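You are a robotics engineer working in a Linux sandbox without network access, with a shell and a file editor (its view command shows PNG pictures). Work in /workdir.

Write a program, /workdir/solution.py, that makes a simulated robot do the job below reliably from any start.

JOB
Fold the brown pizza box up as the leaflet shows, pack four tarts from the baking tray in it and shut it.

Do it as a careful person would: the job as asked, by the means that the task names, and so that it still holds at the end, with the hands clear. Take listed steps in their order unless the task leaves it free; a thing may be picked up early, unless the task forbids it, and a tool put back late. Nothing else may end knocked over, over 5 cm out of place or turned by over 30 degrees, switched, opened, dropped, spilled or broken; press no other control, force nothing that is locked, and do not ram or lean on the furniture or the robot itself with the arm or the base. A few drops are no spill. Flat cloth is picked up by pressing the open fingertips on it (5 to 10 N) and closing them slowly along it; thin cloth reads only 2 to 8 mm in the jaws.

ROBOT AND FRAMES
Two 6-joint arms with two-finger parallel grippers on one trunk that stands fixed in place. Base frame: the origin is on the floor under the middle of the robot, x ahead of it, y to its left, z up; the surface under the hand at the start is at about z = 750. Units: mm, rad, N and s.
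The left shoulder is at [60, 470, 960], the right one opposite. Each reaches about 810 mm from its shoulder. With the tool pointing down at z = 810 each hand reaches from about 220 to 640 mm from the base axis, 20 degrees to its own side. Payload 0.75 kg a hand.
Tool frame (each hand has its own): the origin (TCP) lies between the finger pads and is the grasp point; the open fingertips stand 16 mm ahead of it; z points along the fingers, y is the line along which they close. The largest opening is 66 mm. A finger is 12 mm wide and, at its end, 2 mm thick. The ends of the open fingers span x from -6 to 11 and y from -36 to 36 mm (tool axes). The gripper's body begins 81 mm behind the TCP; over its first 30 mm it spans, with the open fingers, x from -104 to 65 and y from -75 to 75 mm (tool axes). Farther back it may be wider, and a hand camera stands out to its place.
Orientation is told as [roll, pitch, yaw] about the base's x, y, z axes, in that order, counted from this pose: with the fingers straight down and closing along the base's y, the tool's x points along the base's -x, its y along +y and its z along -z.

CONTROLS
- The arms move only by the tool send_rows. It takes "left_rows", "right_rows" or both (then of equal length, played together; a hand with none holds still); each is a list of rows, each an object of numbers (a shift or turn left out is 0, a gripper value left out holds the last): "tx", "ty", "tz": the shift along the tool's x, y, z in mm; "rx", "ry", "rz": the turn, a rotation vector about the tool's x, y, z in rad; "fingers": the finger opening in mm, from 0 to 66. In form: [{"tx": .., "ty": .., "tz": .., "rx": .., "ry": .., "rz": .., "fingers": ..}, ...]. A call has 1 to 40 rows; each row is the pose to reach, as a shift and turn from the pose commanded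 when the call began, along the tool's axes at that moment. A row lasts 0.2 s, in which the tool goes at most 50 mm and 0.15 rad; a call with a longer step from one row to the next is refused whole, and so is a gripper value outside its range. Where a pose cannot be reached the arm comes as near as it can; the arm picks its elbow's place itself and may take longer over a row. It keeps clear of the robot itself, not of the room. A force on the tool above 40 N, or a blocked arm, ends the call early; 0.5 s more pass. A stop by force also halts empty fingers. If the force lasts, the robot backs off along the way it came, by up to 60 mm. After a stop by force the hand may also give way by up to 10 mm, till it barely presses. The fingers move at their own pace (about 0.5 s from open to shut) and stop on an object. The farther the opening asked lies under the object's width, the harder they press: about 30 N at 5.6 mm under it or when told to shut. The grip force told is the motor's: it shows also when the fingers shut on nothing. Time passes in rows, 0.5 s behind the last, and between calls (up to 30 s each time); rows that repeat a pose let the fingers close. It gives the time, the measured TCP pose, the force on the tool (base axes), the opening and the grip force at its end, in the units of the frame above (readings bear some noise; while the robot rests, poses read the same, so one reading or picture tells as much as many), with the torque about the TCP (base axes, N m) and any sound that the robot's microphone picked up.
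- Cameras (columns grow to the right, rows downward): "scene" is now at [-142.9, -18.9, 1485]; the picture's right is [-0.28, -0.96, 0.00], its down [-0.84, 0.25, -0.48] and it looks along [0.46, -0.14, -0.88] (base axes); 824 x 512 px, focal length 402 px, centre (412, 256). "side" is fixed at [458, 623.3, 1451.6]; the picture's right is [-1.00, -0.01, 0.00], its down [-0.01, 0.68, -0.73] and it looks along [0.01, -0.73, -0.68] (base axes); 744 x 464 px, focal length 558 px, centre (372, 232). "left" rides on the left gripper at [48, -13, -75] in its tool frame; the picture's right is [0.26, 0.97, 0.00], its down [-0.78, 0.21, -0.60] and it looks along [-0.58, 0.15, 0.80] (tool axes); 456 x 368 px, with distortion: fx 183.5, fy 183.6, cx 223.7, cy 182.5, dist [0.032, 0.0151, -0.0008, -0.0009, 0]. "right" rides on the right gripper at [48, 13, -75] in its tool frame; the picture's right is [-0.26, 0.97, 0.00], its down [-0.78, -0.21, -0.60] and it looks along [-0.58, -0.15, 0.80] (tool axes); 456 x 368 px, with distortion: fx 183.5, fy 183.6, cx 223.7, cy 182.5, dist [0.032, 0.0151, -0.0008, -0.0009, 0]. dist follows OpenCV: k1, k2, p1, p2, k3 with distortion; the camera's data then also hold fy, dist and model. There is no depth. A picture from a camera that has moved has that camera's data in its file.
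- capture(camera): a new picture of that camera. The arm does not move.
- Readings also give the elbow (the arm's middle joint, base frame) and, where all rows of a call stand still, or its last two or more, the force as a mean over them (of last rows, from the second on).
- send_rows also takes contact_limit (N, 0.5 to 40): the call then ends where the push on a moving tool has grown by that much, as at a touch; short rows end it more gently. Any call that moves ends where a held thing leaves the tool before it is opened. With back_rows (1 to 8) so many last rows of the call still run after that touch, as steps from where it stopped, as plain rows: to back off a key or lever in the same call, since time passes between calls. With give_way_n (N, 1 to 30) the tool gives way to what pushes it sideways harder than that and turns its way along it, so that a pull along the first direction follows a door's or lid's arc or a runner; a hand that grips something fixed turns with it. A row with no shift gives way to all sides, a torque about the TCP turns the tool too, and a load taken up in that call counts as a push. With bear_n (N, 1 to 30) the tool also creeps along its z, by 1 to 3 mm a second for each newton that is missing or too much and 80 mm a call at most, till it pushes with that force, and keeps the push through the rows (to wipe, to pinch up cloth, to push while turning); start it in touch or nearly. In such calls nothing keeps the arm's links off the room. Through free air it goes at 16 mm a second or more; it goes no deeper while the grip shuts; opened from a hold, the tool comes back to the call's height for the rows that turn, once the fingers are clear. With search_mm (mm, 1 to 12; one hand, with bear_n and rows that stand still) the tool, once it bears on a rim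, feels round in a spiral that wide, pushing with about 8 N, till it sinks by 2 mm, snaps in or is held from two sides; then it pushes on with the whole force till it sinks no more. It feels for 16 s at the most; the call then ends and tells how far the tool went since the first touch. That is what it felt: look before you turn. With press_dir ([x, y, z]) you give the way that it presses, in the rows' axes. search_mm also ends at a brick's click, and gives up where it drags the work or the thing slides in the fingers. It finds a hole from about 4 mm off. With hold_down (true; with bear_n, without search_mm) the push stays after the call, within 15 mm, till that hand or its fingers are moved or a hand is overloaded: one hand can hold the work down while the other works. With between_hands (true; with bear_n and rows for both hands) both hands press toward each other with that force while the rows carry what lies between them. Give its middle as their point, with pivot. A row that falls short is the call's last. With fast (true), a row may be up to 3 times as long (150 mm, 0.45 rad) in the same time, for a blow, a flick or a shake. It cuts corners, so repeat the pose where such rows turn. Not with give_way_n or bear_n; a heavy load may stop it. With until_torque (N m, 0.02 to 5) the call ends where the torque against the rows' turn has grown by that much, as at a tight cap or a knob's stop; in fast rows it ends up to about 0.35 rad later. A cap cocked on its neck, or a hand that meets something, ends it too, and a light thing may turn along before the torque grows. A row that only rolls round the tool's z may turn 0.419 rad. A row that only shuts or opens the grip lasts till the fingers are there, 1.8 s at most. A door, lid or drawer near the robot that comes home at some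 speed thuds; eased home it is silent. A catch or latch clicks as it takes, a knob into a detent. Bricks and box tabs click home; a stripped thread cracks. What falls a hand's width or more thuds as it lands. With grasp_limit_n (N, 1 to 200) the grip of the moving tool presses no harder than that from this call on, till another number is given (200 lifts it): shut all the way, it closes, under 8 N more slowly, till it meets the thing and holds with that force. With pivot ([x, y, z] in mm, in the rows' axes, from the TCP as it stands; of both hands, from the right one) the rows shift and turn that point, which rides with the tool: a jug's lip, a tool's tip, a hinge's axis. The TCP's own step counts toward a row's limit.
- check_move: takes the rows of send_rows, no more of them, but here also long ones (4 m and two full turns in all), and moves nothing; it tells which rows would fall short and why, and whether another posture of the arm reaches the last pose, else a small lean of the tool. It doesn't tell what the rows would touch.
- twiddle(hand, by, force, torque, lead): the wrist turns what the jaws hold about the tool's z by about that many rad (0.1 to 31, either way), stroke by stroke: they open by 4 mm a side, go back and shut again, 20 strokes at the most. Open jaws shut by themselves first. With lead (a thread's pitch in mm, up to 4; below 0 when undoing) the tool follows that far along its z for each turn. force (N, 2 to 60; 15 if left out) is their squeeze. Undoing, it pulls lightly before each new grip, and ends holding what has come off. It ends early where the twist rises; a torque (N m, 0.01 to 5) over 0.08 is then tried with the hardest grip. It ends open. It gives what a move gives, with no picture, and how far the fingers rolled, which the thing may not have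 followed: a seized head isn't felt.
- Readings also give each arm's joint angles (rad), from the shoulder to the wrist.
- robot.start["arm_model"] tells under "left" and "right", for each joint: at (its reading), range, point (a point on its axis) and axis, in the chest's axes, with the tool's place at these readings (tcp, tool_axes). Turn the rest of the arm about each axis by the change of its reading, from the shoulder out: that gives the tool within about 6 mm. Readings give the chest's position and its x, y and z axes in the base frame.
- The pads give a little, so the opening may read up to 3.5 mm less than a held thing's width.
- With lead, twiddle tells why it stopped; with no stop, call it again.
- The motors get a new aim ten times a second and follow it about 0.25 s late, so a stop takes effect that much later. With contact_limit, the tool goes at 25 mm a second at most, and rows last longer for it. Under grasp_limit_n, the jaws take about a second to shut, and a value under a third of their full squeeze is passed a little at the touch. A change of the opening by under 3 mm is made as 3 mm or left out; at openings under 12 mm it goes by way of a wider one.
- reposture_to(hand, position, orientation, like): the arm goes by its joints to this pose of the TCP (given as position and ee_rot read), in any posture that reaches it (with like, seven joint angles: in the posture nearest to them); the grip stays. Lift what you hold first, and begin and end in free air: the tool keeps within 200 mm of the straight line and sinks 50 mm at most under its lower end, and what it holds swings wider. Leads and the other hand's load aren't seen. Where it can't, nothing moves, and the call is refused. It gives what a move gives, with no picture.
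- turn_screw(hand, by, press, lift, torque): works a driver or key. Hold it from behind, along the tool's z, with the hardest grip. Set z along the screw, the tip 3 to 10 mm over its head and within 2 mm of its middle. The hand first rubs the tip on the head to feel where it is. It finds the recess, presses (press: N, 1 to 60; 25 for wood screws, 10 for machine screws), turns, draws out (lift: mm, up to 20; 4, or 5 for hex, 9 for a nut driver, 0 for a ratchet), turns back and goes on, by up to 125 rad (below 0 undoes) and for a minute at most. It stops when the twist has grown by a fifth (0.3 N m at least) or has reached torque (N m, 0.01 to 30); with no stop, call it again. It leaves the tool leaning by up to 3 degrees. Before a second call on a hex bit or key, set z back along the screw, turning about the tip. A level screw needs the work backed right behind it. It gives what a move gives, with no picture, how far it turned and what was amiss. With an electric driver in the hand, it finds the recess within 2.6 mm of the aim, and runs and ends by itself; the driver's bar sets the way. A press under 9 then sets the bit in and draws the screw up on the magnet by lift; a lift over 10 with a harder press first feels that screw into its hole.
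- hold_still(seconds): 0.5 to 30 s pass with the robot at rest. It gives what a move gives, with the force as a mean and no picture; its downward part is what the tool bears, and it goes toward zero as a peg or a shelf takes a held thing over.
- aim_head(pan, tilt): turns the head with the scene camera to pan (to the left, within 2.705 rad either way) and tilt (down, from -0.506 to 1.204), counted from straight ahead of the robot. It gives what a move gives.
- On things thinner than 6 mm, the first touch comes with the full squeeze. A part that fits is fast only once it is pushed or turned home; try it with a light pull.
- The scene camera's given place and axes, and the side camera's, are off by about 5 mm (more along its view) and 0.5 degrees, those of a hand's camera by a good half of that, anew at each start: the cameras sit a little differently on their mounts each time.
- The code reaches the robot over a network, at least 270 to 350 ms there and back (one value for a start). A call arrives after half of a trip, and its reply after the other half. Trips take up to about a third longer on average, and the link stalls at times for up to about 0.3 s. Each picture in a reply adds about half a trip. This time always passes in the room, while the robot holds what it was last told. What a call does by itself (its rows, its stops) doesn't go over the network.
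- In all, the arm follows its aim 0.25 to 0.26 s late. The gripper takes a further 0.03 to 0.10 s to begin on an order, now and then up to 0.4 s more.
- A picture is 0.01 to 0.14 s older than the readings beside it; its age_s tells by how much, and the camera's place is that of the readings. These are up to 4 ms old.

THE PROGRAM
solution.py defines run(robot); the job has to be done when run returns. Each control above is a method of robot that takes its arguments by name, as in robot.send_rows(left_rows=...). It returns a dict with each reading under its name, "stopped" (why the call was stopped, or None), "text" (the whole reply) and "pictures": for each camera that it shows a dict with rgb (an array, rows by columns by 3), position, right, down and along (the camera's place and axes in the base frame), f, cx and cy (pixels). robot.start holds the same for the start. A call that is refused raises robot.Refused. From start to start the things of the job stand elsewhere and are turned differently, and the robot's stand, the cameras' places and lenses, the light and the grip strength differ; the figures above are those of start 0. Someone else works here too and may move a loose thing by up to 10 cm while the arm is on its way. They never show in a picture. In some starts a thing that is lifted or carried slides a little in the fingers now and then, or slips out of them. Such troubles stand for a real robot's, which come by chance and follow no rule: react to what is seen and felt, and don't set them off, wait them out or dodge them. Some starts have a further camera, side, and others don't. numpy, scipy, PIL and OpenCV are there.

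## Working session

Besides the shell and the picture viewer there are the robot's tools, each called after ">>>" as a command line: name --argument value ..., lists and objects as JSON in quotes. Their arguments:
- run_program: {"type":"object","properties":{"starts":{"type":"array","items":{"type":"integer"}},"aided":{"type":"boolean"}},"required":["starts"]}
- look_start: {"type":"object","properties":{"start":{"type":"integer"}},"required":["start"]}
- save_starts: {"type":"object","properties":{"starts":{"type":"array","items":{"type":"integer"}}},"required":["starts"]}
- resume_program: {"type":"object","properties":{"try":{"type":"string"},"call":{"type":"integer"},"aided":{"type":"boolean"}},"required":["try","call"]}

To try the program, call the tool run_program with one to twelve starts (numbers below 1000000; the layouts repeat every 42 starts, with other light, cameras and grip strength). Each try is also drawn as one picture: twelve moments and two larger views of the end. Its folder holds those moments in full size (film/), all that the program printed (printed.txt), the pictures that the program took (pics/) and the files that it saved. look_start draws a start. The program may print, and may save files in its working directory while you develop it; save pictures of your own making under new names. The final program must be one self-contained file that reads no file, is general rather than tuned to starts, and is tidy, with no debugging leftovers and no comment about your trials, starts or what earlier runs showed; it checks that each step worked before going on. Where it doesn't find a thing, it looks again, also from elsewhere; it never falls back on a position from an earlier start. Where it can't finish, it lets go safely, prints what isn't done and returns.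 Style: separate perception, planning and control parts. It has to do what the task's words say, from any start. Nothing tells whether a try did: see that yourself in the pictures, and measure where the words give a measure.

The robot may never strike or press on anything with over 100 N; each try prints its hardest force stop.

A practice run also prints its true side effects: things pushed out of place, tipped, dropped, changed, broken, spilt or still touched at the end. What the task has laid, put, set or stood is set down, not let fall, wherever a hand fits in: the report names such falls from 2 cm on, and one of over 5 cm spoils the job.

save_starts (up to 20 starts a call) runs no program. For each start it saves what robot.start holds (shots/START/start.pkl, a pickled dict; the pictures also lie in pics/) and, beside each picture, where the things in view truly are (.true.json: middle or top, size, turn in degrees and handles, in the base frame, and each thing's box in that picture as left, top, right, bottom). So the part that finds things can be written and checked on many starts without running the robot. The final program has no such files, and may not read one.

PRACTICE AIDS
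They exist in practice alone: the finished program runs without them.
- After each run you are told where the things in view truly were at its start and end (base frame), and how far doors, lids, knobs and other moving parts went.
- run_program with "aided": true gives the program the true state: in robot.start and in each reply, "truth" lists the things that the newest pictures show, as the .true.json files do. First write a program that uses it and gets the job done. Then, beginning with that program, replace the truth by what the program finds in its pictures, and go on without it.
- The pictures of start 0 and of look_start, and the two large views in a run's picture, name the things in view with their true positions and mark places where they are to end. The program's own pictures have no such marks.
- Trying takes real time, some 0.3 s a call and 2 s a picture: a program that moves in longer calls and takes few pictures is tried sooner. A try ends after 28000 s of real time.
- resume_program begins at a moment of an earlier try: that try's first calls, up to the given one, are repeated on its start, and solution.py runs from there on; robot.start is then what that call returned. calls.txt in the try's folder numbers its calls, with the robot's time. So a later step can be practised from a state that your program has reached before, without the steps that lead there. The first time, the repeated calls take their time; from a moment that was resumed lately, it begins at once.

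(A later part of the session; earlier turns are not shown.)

```bash
cd /workdir; wc -l src/*.py; cat src/f_job.py
```

```text
  139 src/a_geom.py
   89 src/b_box.py
  385 src/c_see.py
  418 src/d_plan.py
  260 src/e_arm.py
  830 src/f_job.py
 2121 total


# ==========================================================================
# Control: keeping track of the things on the table
# ==========================================================================

class Bench:
    """What is known of the table, the box and the tarts, and the moves and looks that keep it up to date."""
    HEAD_POSES = ((0.0, 0.92), (-0.35, 1.05), (0.35, 1.05))

    def __init__(self, robot):
        self.robot = robot
        self.right, self.left = Arm(robot, 'right'), Arm(robot, 'left')
        self.right.other, self.left.other = self.left, self.right
        self.box, self.shape = SEARCH_MIDDLE, Shape()
        self.guesses, self.guess_doubt = [{}], 0.0
        self.setbacks, self.sweeps = 0, dict.fromkeys(FLAPS, 0)
        self.edge, self.station, self.tarts, self.tray_places, self.packed = None, None, [], [], []

    @property
    def folds(self):
        return self.shape.folds

    def angle(self, *names):
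        return sum(self.folds.get(name, 0.0) for name in names)

    def level_box(self):
        return shift(*self.box[:3, 3]) @ turn(z=heading(self.box))

    def lid_stands(self):
        return any(folds.get('back', 0) > 15 for folds in [self.folds] + self.guesses)

    def expect(self, guesses, doubt=10.0):
        """Notes the folds that the coming action may leave; the next look finds out which it did."""
        self.guesses, self.guess_doubt = list(guesses), doubt

    def doubt_lid(self):
        """Allows for a standing lid that was knocked backward or forward."""
        if self.lid_stands():
            folds = self.folds | self.guesses[-1]
            self.expect([self.guesses[-1] | {'back': folds['back'] + by, 'lid': folds['lid']} for by in (-20, 20, 0)])

    def move(self, arm, tip, fingers=OPEN):
        """Travels to a tip frame of the base frame, over the lid's top where the lid is in the way."""
        ends = [arm.tip(arm.aim), tip]
        if self.lid_stands() and min(apply(inv(self.box), end[:3, 3])[1] for end in ends) < -40:
            for end in ends:
                ways = over_lid(end, arm.bearing(end[:3, 3]))
                frame = next((way for way in ways if arm.room([way]) > 0.1), end)
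                if min(np.abs(untwist(inv(each) @ frame)).max() for each in ends) > 3:
                    arm.travel(frame, fingers)
        arm.travel(tip, fingers)

    def park(self, arm):
        tip = arm.tip(arm.aim)
        lifted = shift(z=TABLE + 130 - tip[2, 3]) @ tip
        if tip[2, 3] < TABLE + 120 and arm.room([lifted]) > 0:
            arm.travel(lifted)
        try:
            if np.abs(untwist(inv(tip) @ PARKS[arm.name])).max() > 10:
                self.move(arm, PARKS[arm.name])
        except Cramped:
            arm.unwind(PARKS[arm.name])

    def let_go(self, arm):
        """Puts back a tart that is still held.  Else it eases off, opens the fingers
        a little unless they are shut on nothing, and backs off along them."""
        place, arm.taken_at = arm.taken_at, None
        if place is not None and arm.reading('width') > 1.4 * TART_RADIUS:
            put(arm, [shift(z=TABLE + TART_OVER_WALL - end[2, 3]) @ end for end in (arm.tip(), place)] + [place])
        tip, width = arm.tip(), min(arm.reading('width') + 22, OPEN) * (arm.reading('width') > 1)
        arm.trim = np.zeros(6)
        if arm.sent is not None and tip[2, 3] < TABLE + OVER_LID - 20:
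            away = [step for step in behind(tip, (10, 30, 60)) if arm.solve(step.tip, arm.aim)[1] < 1]
            arm.follow([Step(tip)] * 2 + [Step(tip, width)] * 3 + away)

    def scene_views(self):
        for pan, tilt in self.HEAD_POSES:
            self.robot.aim_head(pan=pan, tilt=tilt)
            yield View(self.robot.capture(camera='scene')['pictures']['scene'])

    def scan(self, turned=49):
        """Finds the box, which may have turned by so much, the table's edge and the loose tarts from the head."""
        for view in self.scene_views():
            found = [search_box(view, view.frame, self.level_box(), {**self.folds, **guess}, 200, turned)
                     for guess in (self.guesses[0], self.guesses[-1])[:len(self.guesses)]]
            box, score = max(found, key=lambda each: each[1])
            self.tell('scan %.2f' % score, box)  #D
            if score > 0.35:
                self.box, self.edge = box, self.edge or table_edge(view)
                self.note_tarts(view)
                if self.tarts or self.packed:
                    return
        raise Failure('the box or the tarts were not found')

    def note_tarts(self, view):
        loose = [tart for tart in find_tarts(view, view.frame) if beside_box(self.box, tart)]
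        self.tarts = loose[:max(TARTS - len(self.packed), 0)]

    def find_loose_tarts(self):
        for view in self.scene_views():
            self.note_tarts(view)
            if len(self.tarts) + len(self.packed) >= TARTS:
                return
            self.park(self.right)
        if not self.tarts:
            raise Failure('no more tarts were found')

    def match(self, arm, view, box, spread):
        """The best fit of the box to a hand's picture, starting from this frame; None if it is poor."""
        calibration = arm.calibration
        if spread:
            calibration.expect_box(box, spread, spread / 3)
        seen_at, doubt = calibration.predict(arm.joints())
        fit = max((fit_box(view, seen_at, inv(calibration.mount), doubt, self.shape.guessing(guess, self.guess_doubt))
                   for guess in self.guesses), key=clarity)
        return fit if fit and fit.matched >= max(25, 1.3 * fit.missed) and fit.surprise < 60 else None

    def look(self, arm, spread=8.0):
        """Measures the box from where the hand is.  It may have slid by spread since the last look."""
        view = arm.picture()
        fit = self.match(arm, view, self.box, spread)
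        if clarity(fit) < -0.25:
            found, _ = search_box(view, arm.camera(), self.level_box(), {**self.folds, **self.guesses[-1]}, 126, 35)
            self.tell('searched %.2f' % clarity(fit), found)  #D
            other = self.match(arm, view, found, 12)
            fit = other if clarity(other) > clarity(fit) else self.match(arm, view, self.box, max(spread, 3))
        if fit is None:
            raise Failure('the box is not where it was expected')
        arm.calibration.update(arm.joints(), fit)
        self.box = arm.box = arm.camera() @ fit.seen_at
        self.shape, self.guesses = fit.shape, [{}]
        return fit  #D

    def hover(self, arm, place, spread=8.0, fingers=OPEN):
        """Goes to a tip frame of the box frame and looks, again if the box has moved."""
        for _ in range(3):
            self.move(arm, self.box @ place, fingers)
            self.look(arm, spread)
            off = untwist(inv(self.box @ place) @ arm.tip())
            if np.linalg.norm(off[:3]) < 40 and np.linalg.norm(off[3:]) < 12:
                return

    def overview(self, spread=15.0):
        place = HIGH_VIEW if self.lid_stands() else LOW_VIEW
        places = (shift(0, -back) @ place for back in range(0, 200, 40))
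        self.hover(self.right, next((p for p in places if self.right.room([self.box @ p]) > 0), place), spread)

    def survey(self, arm):
        """Views of the box at rest from several sides, which calibrate the arm."""
        spread = 20
        for place in SURVEYS[arm.name]:
            if arm.posture(self.box @ place) is not None:
                with suppress(Cramped):
                    self.move(arm, self.box @ place)
                    self.look(arm, spread)
                    spread = 0

    def clear_hands(self):
        for arm in (self.left, self.right):
            self.let_go(arm)
        for arm in (self.left, self.right):
            self.park(arm)

    def start_afresh(self):
        """Clears the hands and finds the box again, with less trust in what is known after each setback."""
        self.clear_hands()
        if self.setbacks == 3:
            self.doubt_lid()
        self.scan(49 if self.setbacks < 4 else 175)
        self.overview(20)

    def flip_for(self, tips):
        """Which way round the right hand has more room along the tip frames that tips(flipped) gives."""
        return max((False, True), key=lambda flip: min(self.right.room([self.box @ tip for tip in tips(flip)]), 0.5))


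# ==========================================================================
# Control: moving the box
# ==========================================================================

def drag(bench, goal):
    """Slides the flat blank with both fingertips pressed on its floor."""
    arm = bench.right
    bench.hover(arm, shift(z=HOVER) @ DRAG_GRIP)
    start = bench.level_box()
    way = (goal - start)[:2, 3] * 1.1
    shares = [0, *np.linspace(0, 1, int(np.linalg.norm(way) / 12) + 2), 1, 1]
    arm.follow(above(start @ DRAG_GRIP, (40, 15, 5))
               + [Step(shift(*way * share) @ start @ DRAG_GRIP, OPEN, downward(9)) for share in shares]
               + above(shift(*way) @ start @ DRAG_GRIP, (5, 30, 70, 110, 110)))
    bench.box = shift(*way * 0.85) @ start
    bench.overview()


def carry(bench, goal):
    """Slides and turns the box by its raised near side."""
    arm = bench.right
    bench.hover(arm, shift(z=HOVER) @ CARRY_GRIP)
    start = bench.level_box()
    arm.follow(above(start @ CARRY_GRIP, (40, 15, 0, 0), 50.0) + [Step(start @ CARRY_GRIP, 0.0)], grasp_limit_n=200)
    way, angle = (goal - start)[:2, 3], heading(inv(start) @ goal)
    shares = np.linspace(0, 1, int(max(np.linalg.norm(way) / 15, abs(angle) / 4)) + 2)
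    bench.box = shift(*way) @ start @ turn(z=angle)
    bench.expect([{'near side': bench.angle('near side')}])
    end = bench.box @ CARRY_GRIP
    arm.follow([Step(shift(*way * share) @ start @ turn(z=angle * share) @ CARRY_GRIP) for share in shares]
               + [Step(end), Step(end, 30.0), Step(end, 30.0)] + above(end, (5, 30)) + above(end, (70, 70), OPEN))
    bench.overview()


def bring(bench, goal, slack):
    """Brings the box to within slack of a frame on the table, or nearer once a stage has failed twice."""
    slack = slack if bench.setbacks < 2 else 12
    for _ in range(4):
        walled = bench.angle('near side') > 65
        if np.linalg.norm((goal - bench.box)[:2, 3]) < slack and (
                not walled or abs(heading(inv(bench.box) @ goal)) < slack / 3):
            return
        (carry if walled else drag)(bench, goal)
    raise Failure('the box does not slide to its place')


# ==========================================================================
# Control: folding the walls
# ==========================================================================

def settle_press(arm, step):
    """Repeats a pressing step till the push is straight down and as strong as it should be."""
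    for _ in range(4):
        if not arm.correct_push(downward(PRESS + 2), 3.5):
            return
        arm.work([step])


def level_tips(arm, plan, roll):
    """Rolls the pressing hand up till its inner fingertip just takes the load off the outer one; returns that roll."""
    rising = False
    for _ in range(16):
        settle_press(arm, plan.step(roll, OPEN))
        inner_bears = -plan.sign * arm.load()[1] > 0.3 * OPEN
        if inner_bears and rising:
            break
        rising = not inner_bears
        roll = max(roll + (0.3 if rising else -1.2), -6)
        arm.work([plan.step(roll, OPEN)])
    return roll


def prise(bench, plan):
    """The first stroke on a flat flap, which gives the outer fingertip only its thickness to hold on to.
    Returns whether the edge was held to the end."""
    arm = bench.right
    arm.work(plan.near(plan.LEVEL))
    arm.true_up()
    arm.work(plan.land(plan.LEVEL), grasp_limit_n=10)
    roll = level_tips(arm, plan, plan.LEVEL)
    arm.work([plan.step(roll, OPEN, press) for press in (19, plan.FIRM, plan.FIRM)])
    arm.grip([OPEN - 4, plan.nip()])
    bench.tips(plan, 'nip %.1f d%d' % (roll, plan.drag))  #D
    plan.anchor(inv(arm.box) @ arm.tip(), arm.reading('width'))
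    arm.work(plan.lift(roll, 4))
    arm.grip([plan.nip() - 8] * 2, grasp_limit_n=15)
    bench.tips(plan, 'regrip'); bench.peek('ns fs top inner front')  #D
    arm.work(plan.lift(4, 27))
    bench.tips(plan, 'lifted'); bench.peek('ns fs top inner front')  #D
    held = arm.reading('grasp_force') > 3
    arm.work(plan.release(arm.reading('width')))
    return held


def pinch(bench, plan):
    """One stroke that folds a raised flap farther."""
    arm, roll = bench.right, -0.5
    arm.work(plan.near(roll))
    arm.true_up()
    arm.work(plan.land(roll), grasp_limit_n=12 if plan.angle < 40 else 16)
    settle_press(arm, plan.step(roll, OPEN))
    if plan.angle < 40:
        arm.grip([OPEN - 4, plan.nip()])
        bench.tips(plan, 'nip d%d' % plan.drag)  #D
        plan.anchor(inv(arm.box) @ arm.tip(), arm.reading('width'))
    arm.work(plan.fold(roll), bear_n=PRESS - 3 * (bench.setbacks % 2))
    bench.tips(plan, 'swept %.0f' % plan.reached); bench.peek()  #D
    if plan.reached >= plan.goal:
        arm.wait(6)
    arm.work(plan.release(arm.reading('width')))


def crease(bench, name, station):
    """Folds a flap that lies on the table till it rests at its angle, or nearly so after several full sweeps.
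    After a stroke that gained nothing, the next one drags with another force."""
    flap, corner = FLAPS[name], 6.0 * (name == 'front wall')
    misses, lifted = 0, False

    def angle():
        return max(bench.angle(*flap.hinges), 0)

    def plan():
        flipped = bench.flip_for(lambda flip: Pinch(flap, flip, angle() + corner).rolls())
        return Pinch(flap, flipped, angle() + corner, DRAGS[misses % len(DRAGS)])

    for _ in range(20):
        if angle() >= flap.rest * np.interp(bench.sweeps[name], (1, 2, 4, 8), (1, 0.975, 0.95, 0.85)):
            return
        bring(bench, station(), 25 if name == 'near side' else 50)
        bench.hover(bench.right, plan().above(HOVER + 3 * corner))
        stroke, before = plan(), angle()
        bench.expect([folded(flap, before)])
        if before < 7 and not lifted:
            lifted = prise(bench, stroke)
        else:
            lifted = False
            pinch(bench, stroke)
        bench.sweeps[name] += stroke.reached >= flap.goal
        bench.expect(folded(flap, rest) for rest in np.linspace(before, rest_after(stroke.reached), 4))
        bench.overview()
        misses += not lifted and angle() < before + 4
    raise Failure(f'the {name} does not stay up')


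def twist_ear(bench, name, push, goal=150.0):
    """Takes an ear by its faces, twists it past its place, and lets go where it comes to rest.
    A light push keeps the box from turning along; what it does turn, the ear lacks."""
    def grip(angle):
        return ear_grip(name, {**bench.folds, name: angle})
< truncated lines 335-471 >
...rk(tipping(np.linspace(0, 96, 19)))
    bench.tell('tipped'); bench.peek('back lid front top inner')  #D
    arm.wait(4)
    arm.work(tipping(np.linspace(96, 0, 19)) + tipping([0]) + [Step(FRONT_GRIP, 40.0)] * 2
             + above(FRONT_GRIP, (30, 70), OPEN))
    bench.overview()


def reseat_wall(bench):
    """Presses the front wall's tabs home again, as tipping the box draws them up a little."""
    bench.overview(6)
    bench.hover(bench.left, RIDGE_VIEW, 10)
    ridge = on_ridge(bench.box, bench.edge + 10, -10)
    over_ridge(bench.left, ridge)
    press_home(bench.left, ridge, 6.0)
    bench.peek('front top inner')  #D
    bench.park(bench.left)


def hold_box(bench):
    """The left hand takes the box by its near side."""
    arm, shape = bench.left, bench.shape
    bench.hover(arm, shift(0, 40, 70) @ SIDE_GRIP @ shift(z=-40), 12)
    bench.hover(arm, SIDE_GRIP @ shift(z=-60), 0)
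    arm.work(behind(SIDE_GRIP, (45, 30, 30), 36.0))
    arm.true_up()
    arm.work(behind(SIDE_GRIP, (15, 5, 0, 0)) + [Step(SIDE_GRIP, 0.0)] * 2, grasp_limit_n=200)
    bench.tell('held', arm=arm)  #D
    bench.shape = shape
    bench.overview(6)


def stand_lid(bench):
    """Takes the lid by its end and bends it up till it stands."""
    def grips(flip, way, radius=-18):
        return [tab_grip(TWISTS['flap'][0], flip, folds, radius) for folds in way]

    arm = bench.right
    flipped = bench.flip_for(lambda flip: grips(flip, between(bench.folds, LID_BENT, 12)))
    bench.hover(arm, grips(flipped, [bench.folds], 85)[0], 3)
    up = grips(flipped, between(bench.folds, LID_BENT, 16))
    down = grips(flipped, between(bench.folds | LID_BENT, LID_STANDING, 8))
    bench.expect([{}, {'back': 40, 'lid': 20}, LID_STANDING])
    arm.work(behind(up[0], (78, 48, 18, 0, 0), OPEN) + [Step(up[0], 0.0)] * 2, grasp_limit_n=15)
    arm.work([Step(tip) for tip in up])
    bench.tell('bent'); bench.peek('back lid')  #D
    arm.wait(4)
    arm.work([Step(tip) for tip in down]
             + [Step(down[-1], OPEN)] * 2 + behind(down[-1], (28, 58, 88)))
    bench.overview(6)


def twist_tab(bench, name):
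    """Takes a wing or the flap by its faces, twists it past its place, and lets go where it comes to rest."""
    def room(choice):
        out, _ = twisting(*choice, bench.folds)
        return min(arm.room([bench.box @ tip for tip in [out[0] @ shift(z=-45)] + out[::3] + out[-1:]]), 0.1)

    arm = bench.right
    how, flipped = max(((how, flip) for how in TWISTS[name] for flip in (False, True)), key=room)
    bench.hover(arm, tab_grip(how, flipped, bench.folds) @ shift(z=-45), 3)
    out, back = twisting(how, flipped, bench.folds)
    bench.expect({name: angle} for angle in (bench.angle(name), 50, rest_after(how.goal)))
    arm.work(behind(out[0], (38, 30, 30), OPEN))
    arm.true_up()
    arm.work(behind(out[0], (15, 0, 0)) + [Step(out[0], 0.0)] * 2, grasp_limit_n=22)
    arm.work([Step(tip) for tip in out + out[-1:]])
    bench.tell('twisted'); bench.peek('back lid flap fw nw top')  #D
    arm.wait(4)
    arm.work([Step(tip) for tip in back] + behind(back[-1], (0, 0), 30.0) + behind(back[-1], (12, 25))
             + behind(back[-1], (45,), OPEN))
    bench.overview(6)


# ==========================================================================
# Control: the tarts
# ==========================================================================

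TART_GRIP_FORCE, UPRIGHT_REACH, RIGHT_REACH = 4.0, 565.0, 612.0


def pick(bench, arm, tart, lean):
    """Finds a tart near where it was seen and takes it up."""
    def grip():
        return tart_grip(tart, clear_yaw(bench.box, tart, arm.bearing(tart)), lean)

    for height in (85, 50, 50):
        bench.move(arm, grip() @ shift(z=-height))
        view = arm.picture()
        seen = [each for each in find_tarts(view, arm.camera()) if beside_box(bench.box, each)]
        near = min(seen, key=lambda each: np.linalg.norm(each - tart), default=None)
        if near is None or np.linalg.norm(near - tart) > 45:
            raise Failure('a tart is not where it was seen')
        last, tart = tart, fit_tart(view, arm.camera(), near)
        bench.tell_tart(arm, near, tart)  #D
        if tart is None:
            raise Failure('a tart\'s rim is unclear')
        if height < 85 and np.linalg.norm(tart - last) < 12:
            break
    arm.follow(behind(grip(), (35, 24, 24)))
    arm.true_up()
    arm.follow(behind(grip(), (12, 3, 0, 0)))
    arm.grip([0.0] * 3, grasp_limit_n=TART_GRIP_FORCE)
    bench.tell('gripped', arm=arm)  #D
    if not 1.4 * TART_RADIUS < arm.reading('width') < 2.3 * TART_RADIUS:
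        raise Failure('the fingers missed a tart')
    arm.taken_at = grip()
    arm.follow(above(grip(), (5, 15, TABLE + TART_CARRIED - tart[2])))


def put(arm, way):
    """Carries the tart through these tip frames, sets it down at the last and leaves it."""
    steps = [step for a, b in zip([arm.tip(arm.aim)] + way, way[:-1]) for step in straight(a, b)]
    arm.follow(steps + straight(way[-2], shift(z=8) @ way[-1], pace=10) + above(way[-1], (8, 8)))
    if arm.reading('width') < 1.4 * TART_RADIUS:
        raise Failure('a tart slipped from the fingers')
    arm.true_up()
    arm.follow(above(way[-1], (4, 1, 0, 0)))
    arm.taken_at, width = None, min(arm.reading('width') + 12, OPEN)
    arm.follow(behind(way[-1], (0, 0, 0), width) + behind(way[-1], (8, 20, 45, 80)))


def hand_over(bench, tart):
    """The left hand brings a tart to where the right one reaches it."""
    left, right = bench.left, bench.right

    def reaches(arm, middle, lean):
        grip = tart_grip(middle, arm.bearing(middle), lean)
        return arm.room([grip, grip @ shift(z=-85), shift(z=35) @ grip]) > 0.1

    places = [place for place in handover_places(bench.box, bench.edge, bench.tray_places, bench.tarts)
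              if right.distance(place) < RIGHT_REACH - 15]
    choices = ((lean, place) for lean in (25, 35, 12) if reaches(left, tart, lean)
               for place in places[:12] if reaches(left, place, lean))
    lean, place = next(choices, (None, None))
    if place is None:
        raise Failure('a tart is out of reach')
    pick(bench, left, tart, lean)
    end = tart_grip(place, left.bearing(place), lean)
    put(left, [shift(z=TABLE + TART_CARRIED - place[2]) @ end, end])
    bench.park(left)
    return place


def pack(bench, tart):
    """The right hand sets a tart in the box and checks that it is there."""
    arm = bench.right
    x, y = free_place(bench.packed)
    yaw = 45 if x < 0 or y > 0 else 135
    pick(bench, arm, tart, max(arm.distance(tart) - UPRIGHT_REACH, 0) / 3.5)
    way = [tart_grip(middle, yaw) for middle in ((x, 150, TART_CARRIED), (x, 135, TART_OVER_WALL),
                                                 (x, min(y, 45), TART_OVER_WALL), (x, y, TART_IN_BOX))]
    put(arm, [arm.box @ tip for tip in way])
    count_packed(bench)


def count_packed(bench):
    """Looks into the box, which also refreshes its place."""
    arm = bench.right
    bench.hover(arm, PACKING_VIEW)
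    view = arm.picture()
    tarts = [tart for tart in find_tarts(view, arm.camera()) if in_box(arm.box, tart)]
    bench.packed = [apply(inv(arm.box), tart) for tart in tarts]
    bench.tell_packed()  #D


# ==========================================================================
# Control: shutting
# ==========================================================================

def stop_box(bench):
    """The left hand sets its fingertips before the front wall, so that the box cannot slide forward."""
    arm, shape = bench.left, bench.shape
    bench.hover(arm, box_stop(150, 90).tip, 10, 0.0)
    arm.work([box_stop(125, 60), box_stop(110, 38), box_stop(104, 32), box_stop(104, 32)])
    arm.true_up()
    arm.work([box_stop(y, 32) for y in (99, 95, 93, 93)])
    bench.shape = shape
    bench.overview(6)


def lower_lid(bench, flipped):
    """The right hand levers the lid down till its flap hangs before the front wall, and keeps it there."""
    arm, steps = bench.right, lowering(flipped, bench.folds)
    bench.move(arm, arm.box @ shift(0, -55, 60) @ steps[0].tip)
    arm.work([Step(shift(0, -5 - 0.8 * rise, rise) @ steps[0].tip, steps[0].fingers) for rise in (40, 20, 0, 0)])
    arm.true_up()
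    bench.expect(LID_SPRUNG)
    arm.work(steps, contact_limit=22)
    arm.work(lid_press(flipped, 68, 3))
    bench.tell('lowered'); bench.peek('back lid flap fw nw top', 'left')  #D


def tuck_flap(bench, flipped):
    """The left hand bends the flap in over the front wall, and the right one presses it down behind that wall."""
    left, right = bench.left, bench.right
    left.work([box_stop(102, 32), box_stop(120, 38), box_stop(145, 60), box_stop(160, 100)])
    left.travel(left.box @ FRONT_VIEW, OPEN)
    bench.expect([HALF_SHUT])
    bench.look(left, 5)
    bench.expect(LID_SPRUNG + [SHUT])
    near, push = guiding(bench.folds)
    left.work(near)
    left.true_up()
    left.work(push)
    bench.tell('guided', arm=left); bench.peek('back lid flap fw nw top', 'left')  #D
    right.work(lid_press(flipped, 76, 4) + lid_press(flipped, 80, 6) + lid_press(flipped, 82, 9) * 2)
    right.work(lid_press(flipped, 82, 13) * 2)
    bench.tell('harder'); bench.peek('back lid flap fw nw top', 'left')  #D
    left.work([fence(*place) for place in ((76, 63, 3), (76, 70, 2), (80, 74, 0), (95, 78), (120, 90))]
              + [Step(FRONT_VIEW, OPEN)] * 3)
    bench.tell('left'); bench.peek('back lid flap fw nw top', 'left')  #D


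def press_lid(bench, flipped):
    """The right hand presses the lid home and leaves it; the left one sees whether it stays."""
    arm = bench.right
    arm.work(lid_press(flipped, 86, 5) + lid_press(flipped, 90, 6) + lid_press(flipped, 90, 9) * 2)
    bench.tell('home')  #D
    end = on_lid(flipped, 90, 90, 18, 0).tip
    arm.work([Step(shift(0, y, z) @ end) for y, z in ((0, 3), (-3, 10), (-12, 30), (-30, 70), (-40, 120))])
    arm.wait(5)
    bench.look(bench.left, 5)


# ==========================================================================
# The job
# ==========================================================================

def repeat(action, measure, marks, trouble):
    """Repeats an action till the measure passes its mark; there is one mark for each time that it is taken."""
    for mark in marks[:-1]:
        if measure() > mark:
            return
        action()
    if measure() <= marks[-1]:
        raise Failure(trouble)


def find_things(bench):
    for arm in (bench.left, bench.right):
        bench.park(arm)
    bench.scan()
    bench.survey(bench.right)


def fold_sides(bench):
    crease(bench, 'near side', lambda: first_station(bench.box, bench.edge))
    bring(bench, folding_station(bench.edge, bench.tarts), 25)
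    crease(bench, 'far side', lambda: folding_station(bench.edge, bench.tarts))


def fold_ears(bench):
    def twist(name):
        grips = [bench.box @ ear_grip(name, bench.folds | {name: angle}) for angle in range(0, 151, 30)]
        reached = bench.right.room([shift(z=45) @ grips[0]] + grips) > 0.15
        bring(bench, folding_station(bench.edge, bench.tarts), 50 if reached else 15)
        twist_ear(bench, name, next(pushes))

    for ear in EARS:
        pushes = iter(EAR_PUSHES)
        repeat(lambda: twist(ear), lambda: bench.angle(ear), (78, 78, 75, 68), f'the {ear} does not stay in')


def crease_front(bench):
    for name in ('inner wall', 'front wall'):
        crease(bench, name, lambda: folding_station(bench.edge, bench.tarts))


def roll_front(bench):
    def roll():
        bring(bench, bench.station, 15)
        bench.survey(bench.left)
        turn_over(bench)
        squeeze_wall(bench)
        lock_wall(bench)
        bench.park(bench.left)
        bench.overview()

    if bench.station is None:
        bench.find_loose_tarts()
        bench.station = shared_station(bench.edge, bench.tarts)
    repeat(roll, lambda: bench.angle('front'), [80] * 4, 'the front wall does not stay locked')


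def raise_back(bench):
    def tip():
        bring(bench, bench.station, 25)
        tip_back(bench, next(forces))

    forces = iter((8, 12, 16))
    repeat(tip, lambda: bench.angle('back'), (35, 35, 30, 22), 'the back wall does not stay up')
    bench.expect([WALL_SPRUNG, WALL_LOCKED], 3)
    bench.hover(bench.right, PACKING_VIEW)
    roll_front(bench)
    reseat_wall(bench)


def fold_lid(bench):
    bring(bench, bench.station, 25)
    hold_box(bench)
    repeat(lambda: stand_lid(bench), lambda: bench.angle('back', 'lid'), [68] * 4, 'the lid does not stand')
    for name, least in LEAST_REST.items():
        repeat(lambda: twist_tab(bench, name), lambda: bench.angle(name), [least] * 5, f'the {name} does not stay in')
    bench.let_go(bench.left)
    bench.park(bench.left)


def pack_tarts(bench):
    right = bench.right
    count_packed(bench)
    for _ in range(8):
        if len(bench.packed) >= TARTS:
            return
        bench.find_loose_tarts()
        bench.tray_places = bench.tray_places or bench.tarts
        tart = min(bench.tarts, key=right.distance)
        if right.distance(tart) > RIGHT_REACH:
            tart = hand_over(bench, tart)
        pack(bench, tart)
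    raise Failure('the tarts do not stay in the box')


def shut_box(bench):
    def shut():
        bring(bench, bench.station, 25)
        stop_box(bench)
        flipped = bench.flip_for(lambda flip: [step.tip for step in lowering(flip, bench.folds)])
        lower_lid(bench, flipped)
        tuck_flap(bench, flipped)
        press_lid(bench, flipped)

    repeat(shut, lambda: bench.angle('back', 'lid'), [170] * 4, 'the lid does not stay shut')
    for arm in (bench.left, bench.right):
        bench.park(arm)


STAGES = [('finding the box', find_things), ('folding the sides', fold_sides), ('folding the ears', fold_ears),
          ('creasing the front wall', crease_front), ('rolling the front wall over', roll_front),
          ('raising the back wall', raise_back), ('folding the lid', fold_lid),
          ('packing the tarts', pack_tarts), ('shutting the box', shut_box)]
TRIES = 8


def carry_out(bench, stage):
    """Does one stage; after a trouble it lets go, looks afresh and goes on.  Returns the last trouble, if any."""
    trouble = None
    for bench.setbacks in range(TRIES):
        try:
            if trouble:
                bench.start_afresh()
            return stage(bench)
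        except (Failure, bench.robot.Refused, ValueError) as error:
            trouble = error
            print(f'Setback: {trouble}.')
            bench.tell_trouble(error)  #D
    return trouble


def run(robot):
    bench = Bench(robot)
    for number, (_, stage) in enumerate(STAGES):
        trouble = carry_out(bench, stage)
        if trouble:
            carry_out(bench, Bench.clear_hands)
            print(f'Stopped because {trouble}. Not done: ' + ', '.join(name for name, _ in STAGES[number:]) + '.')
            return
    print('The box is folded, packed with four tarts and shut.')
```

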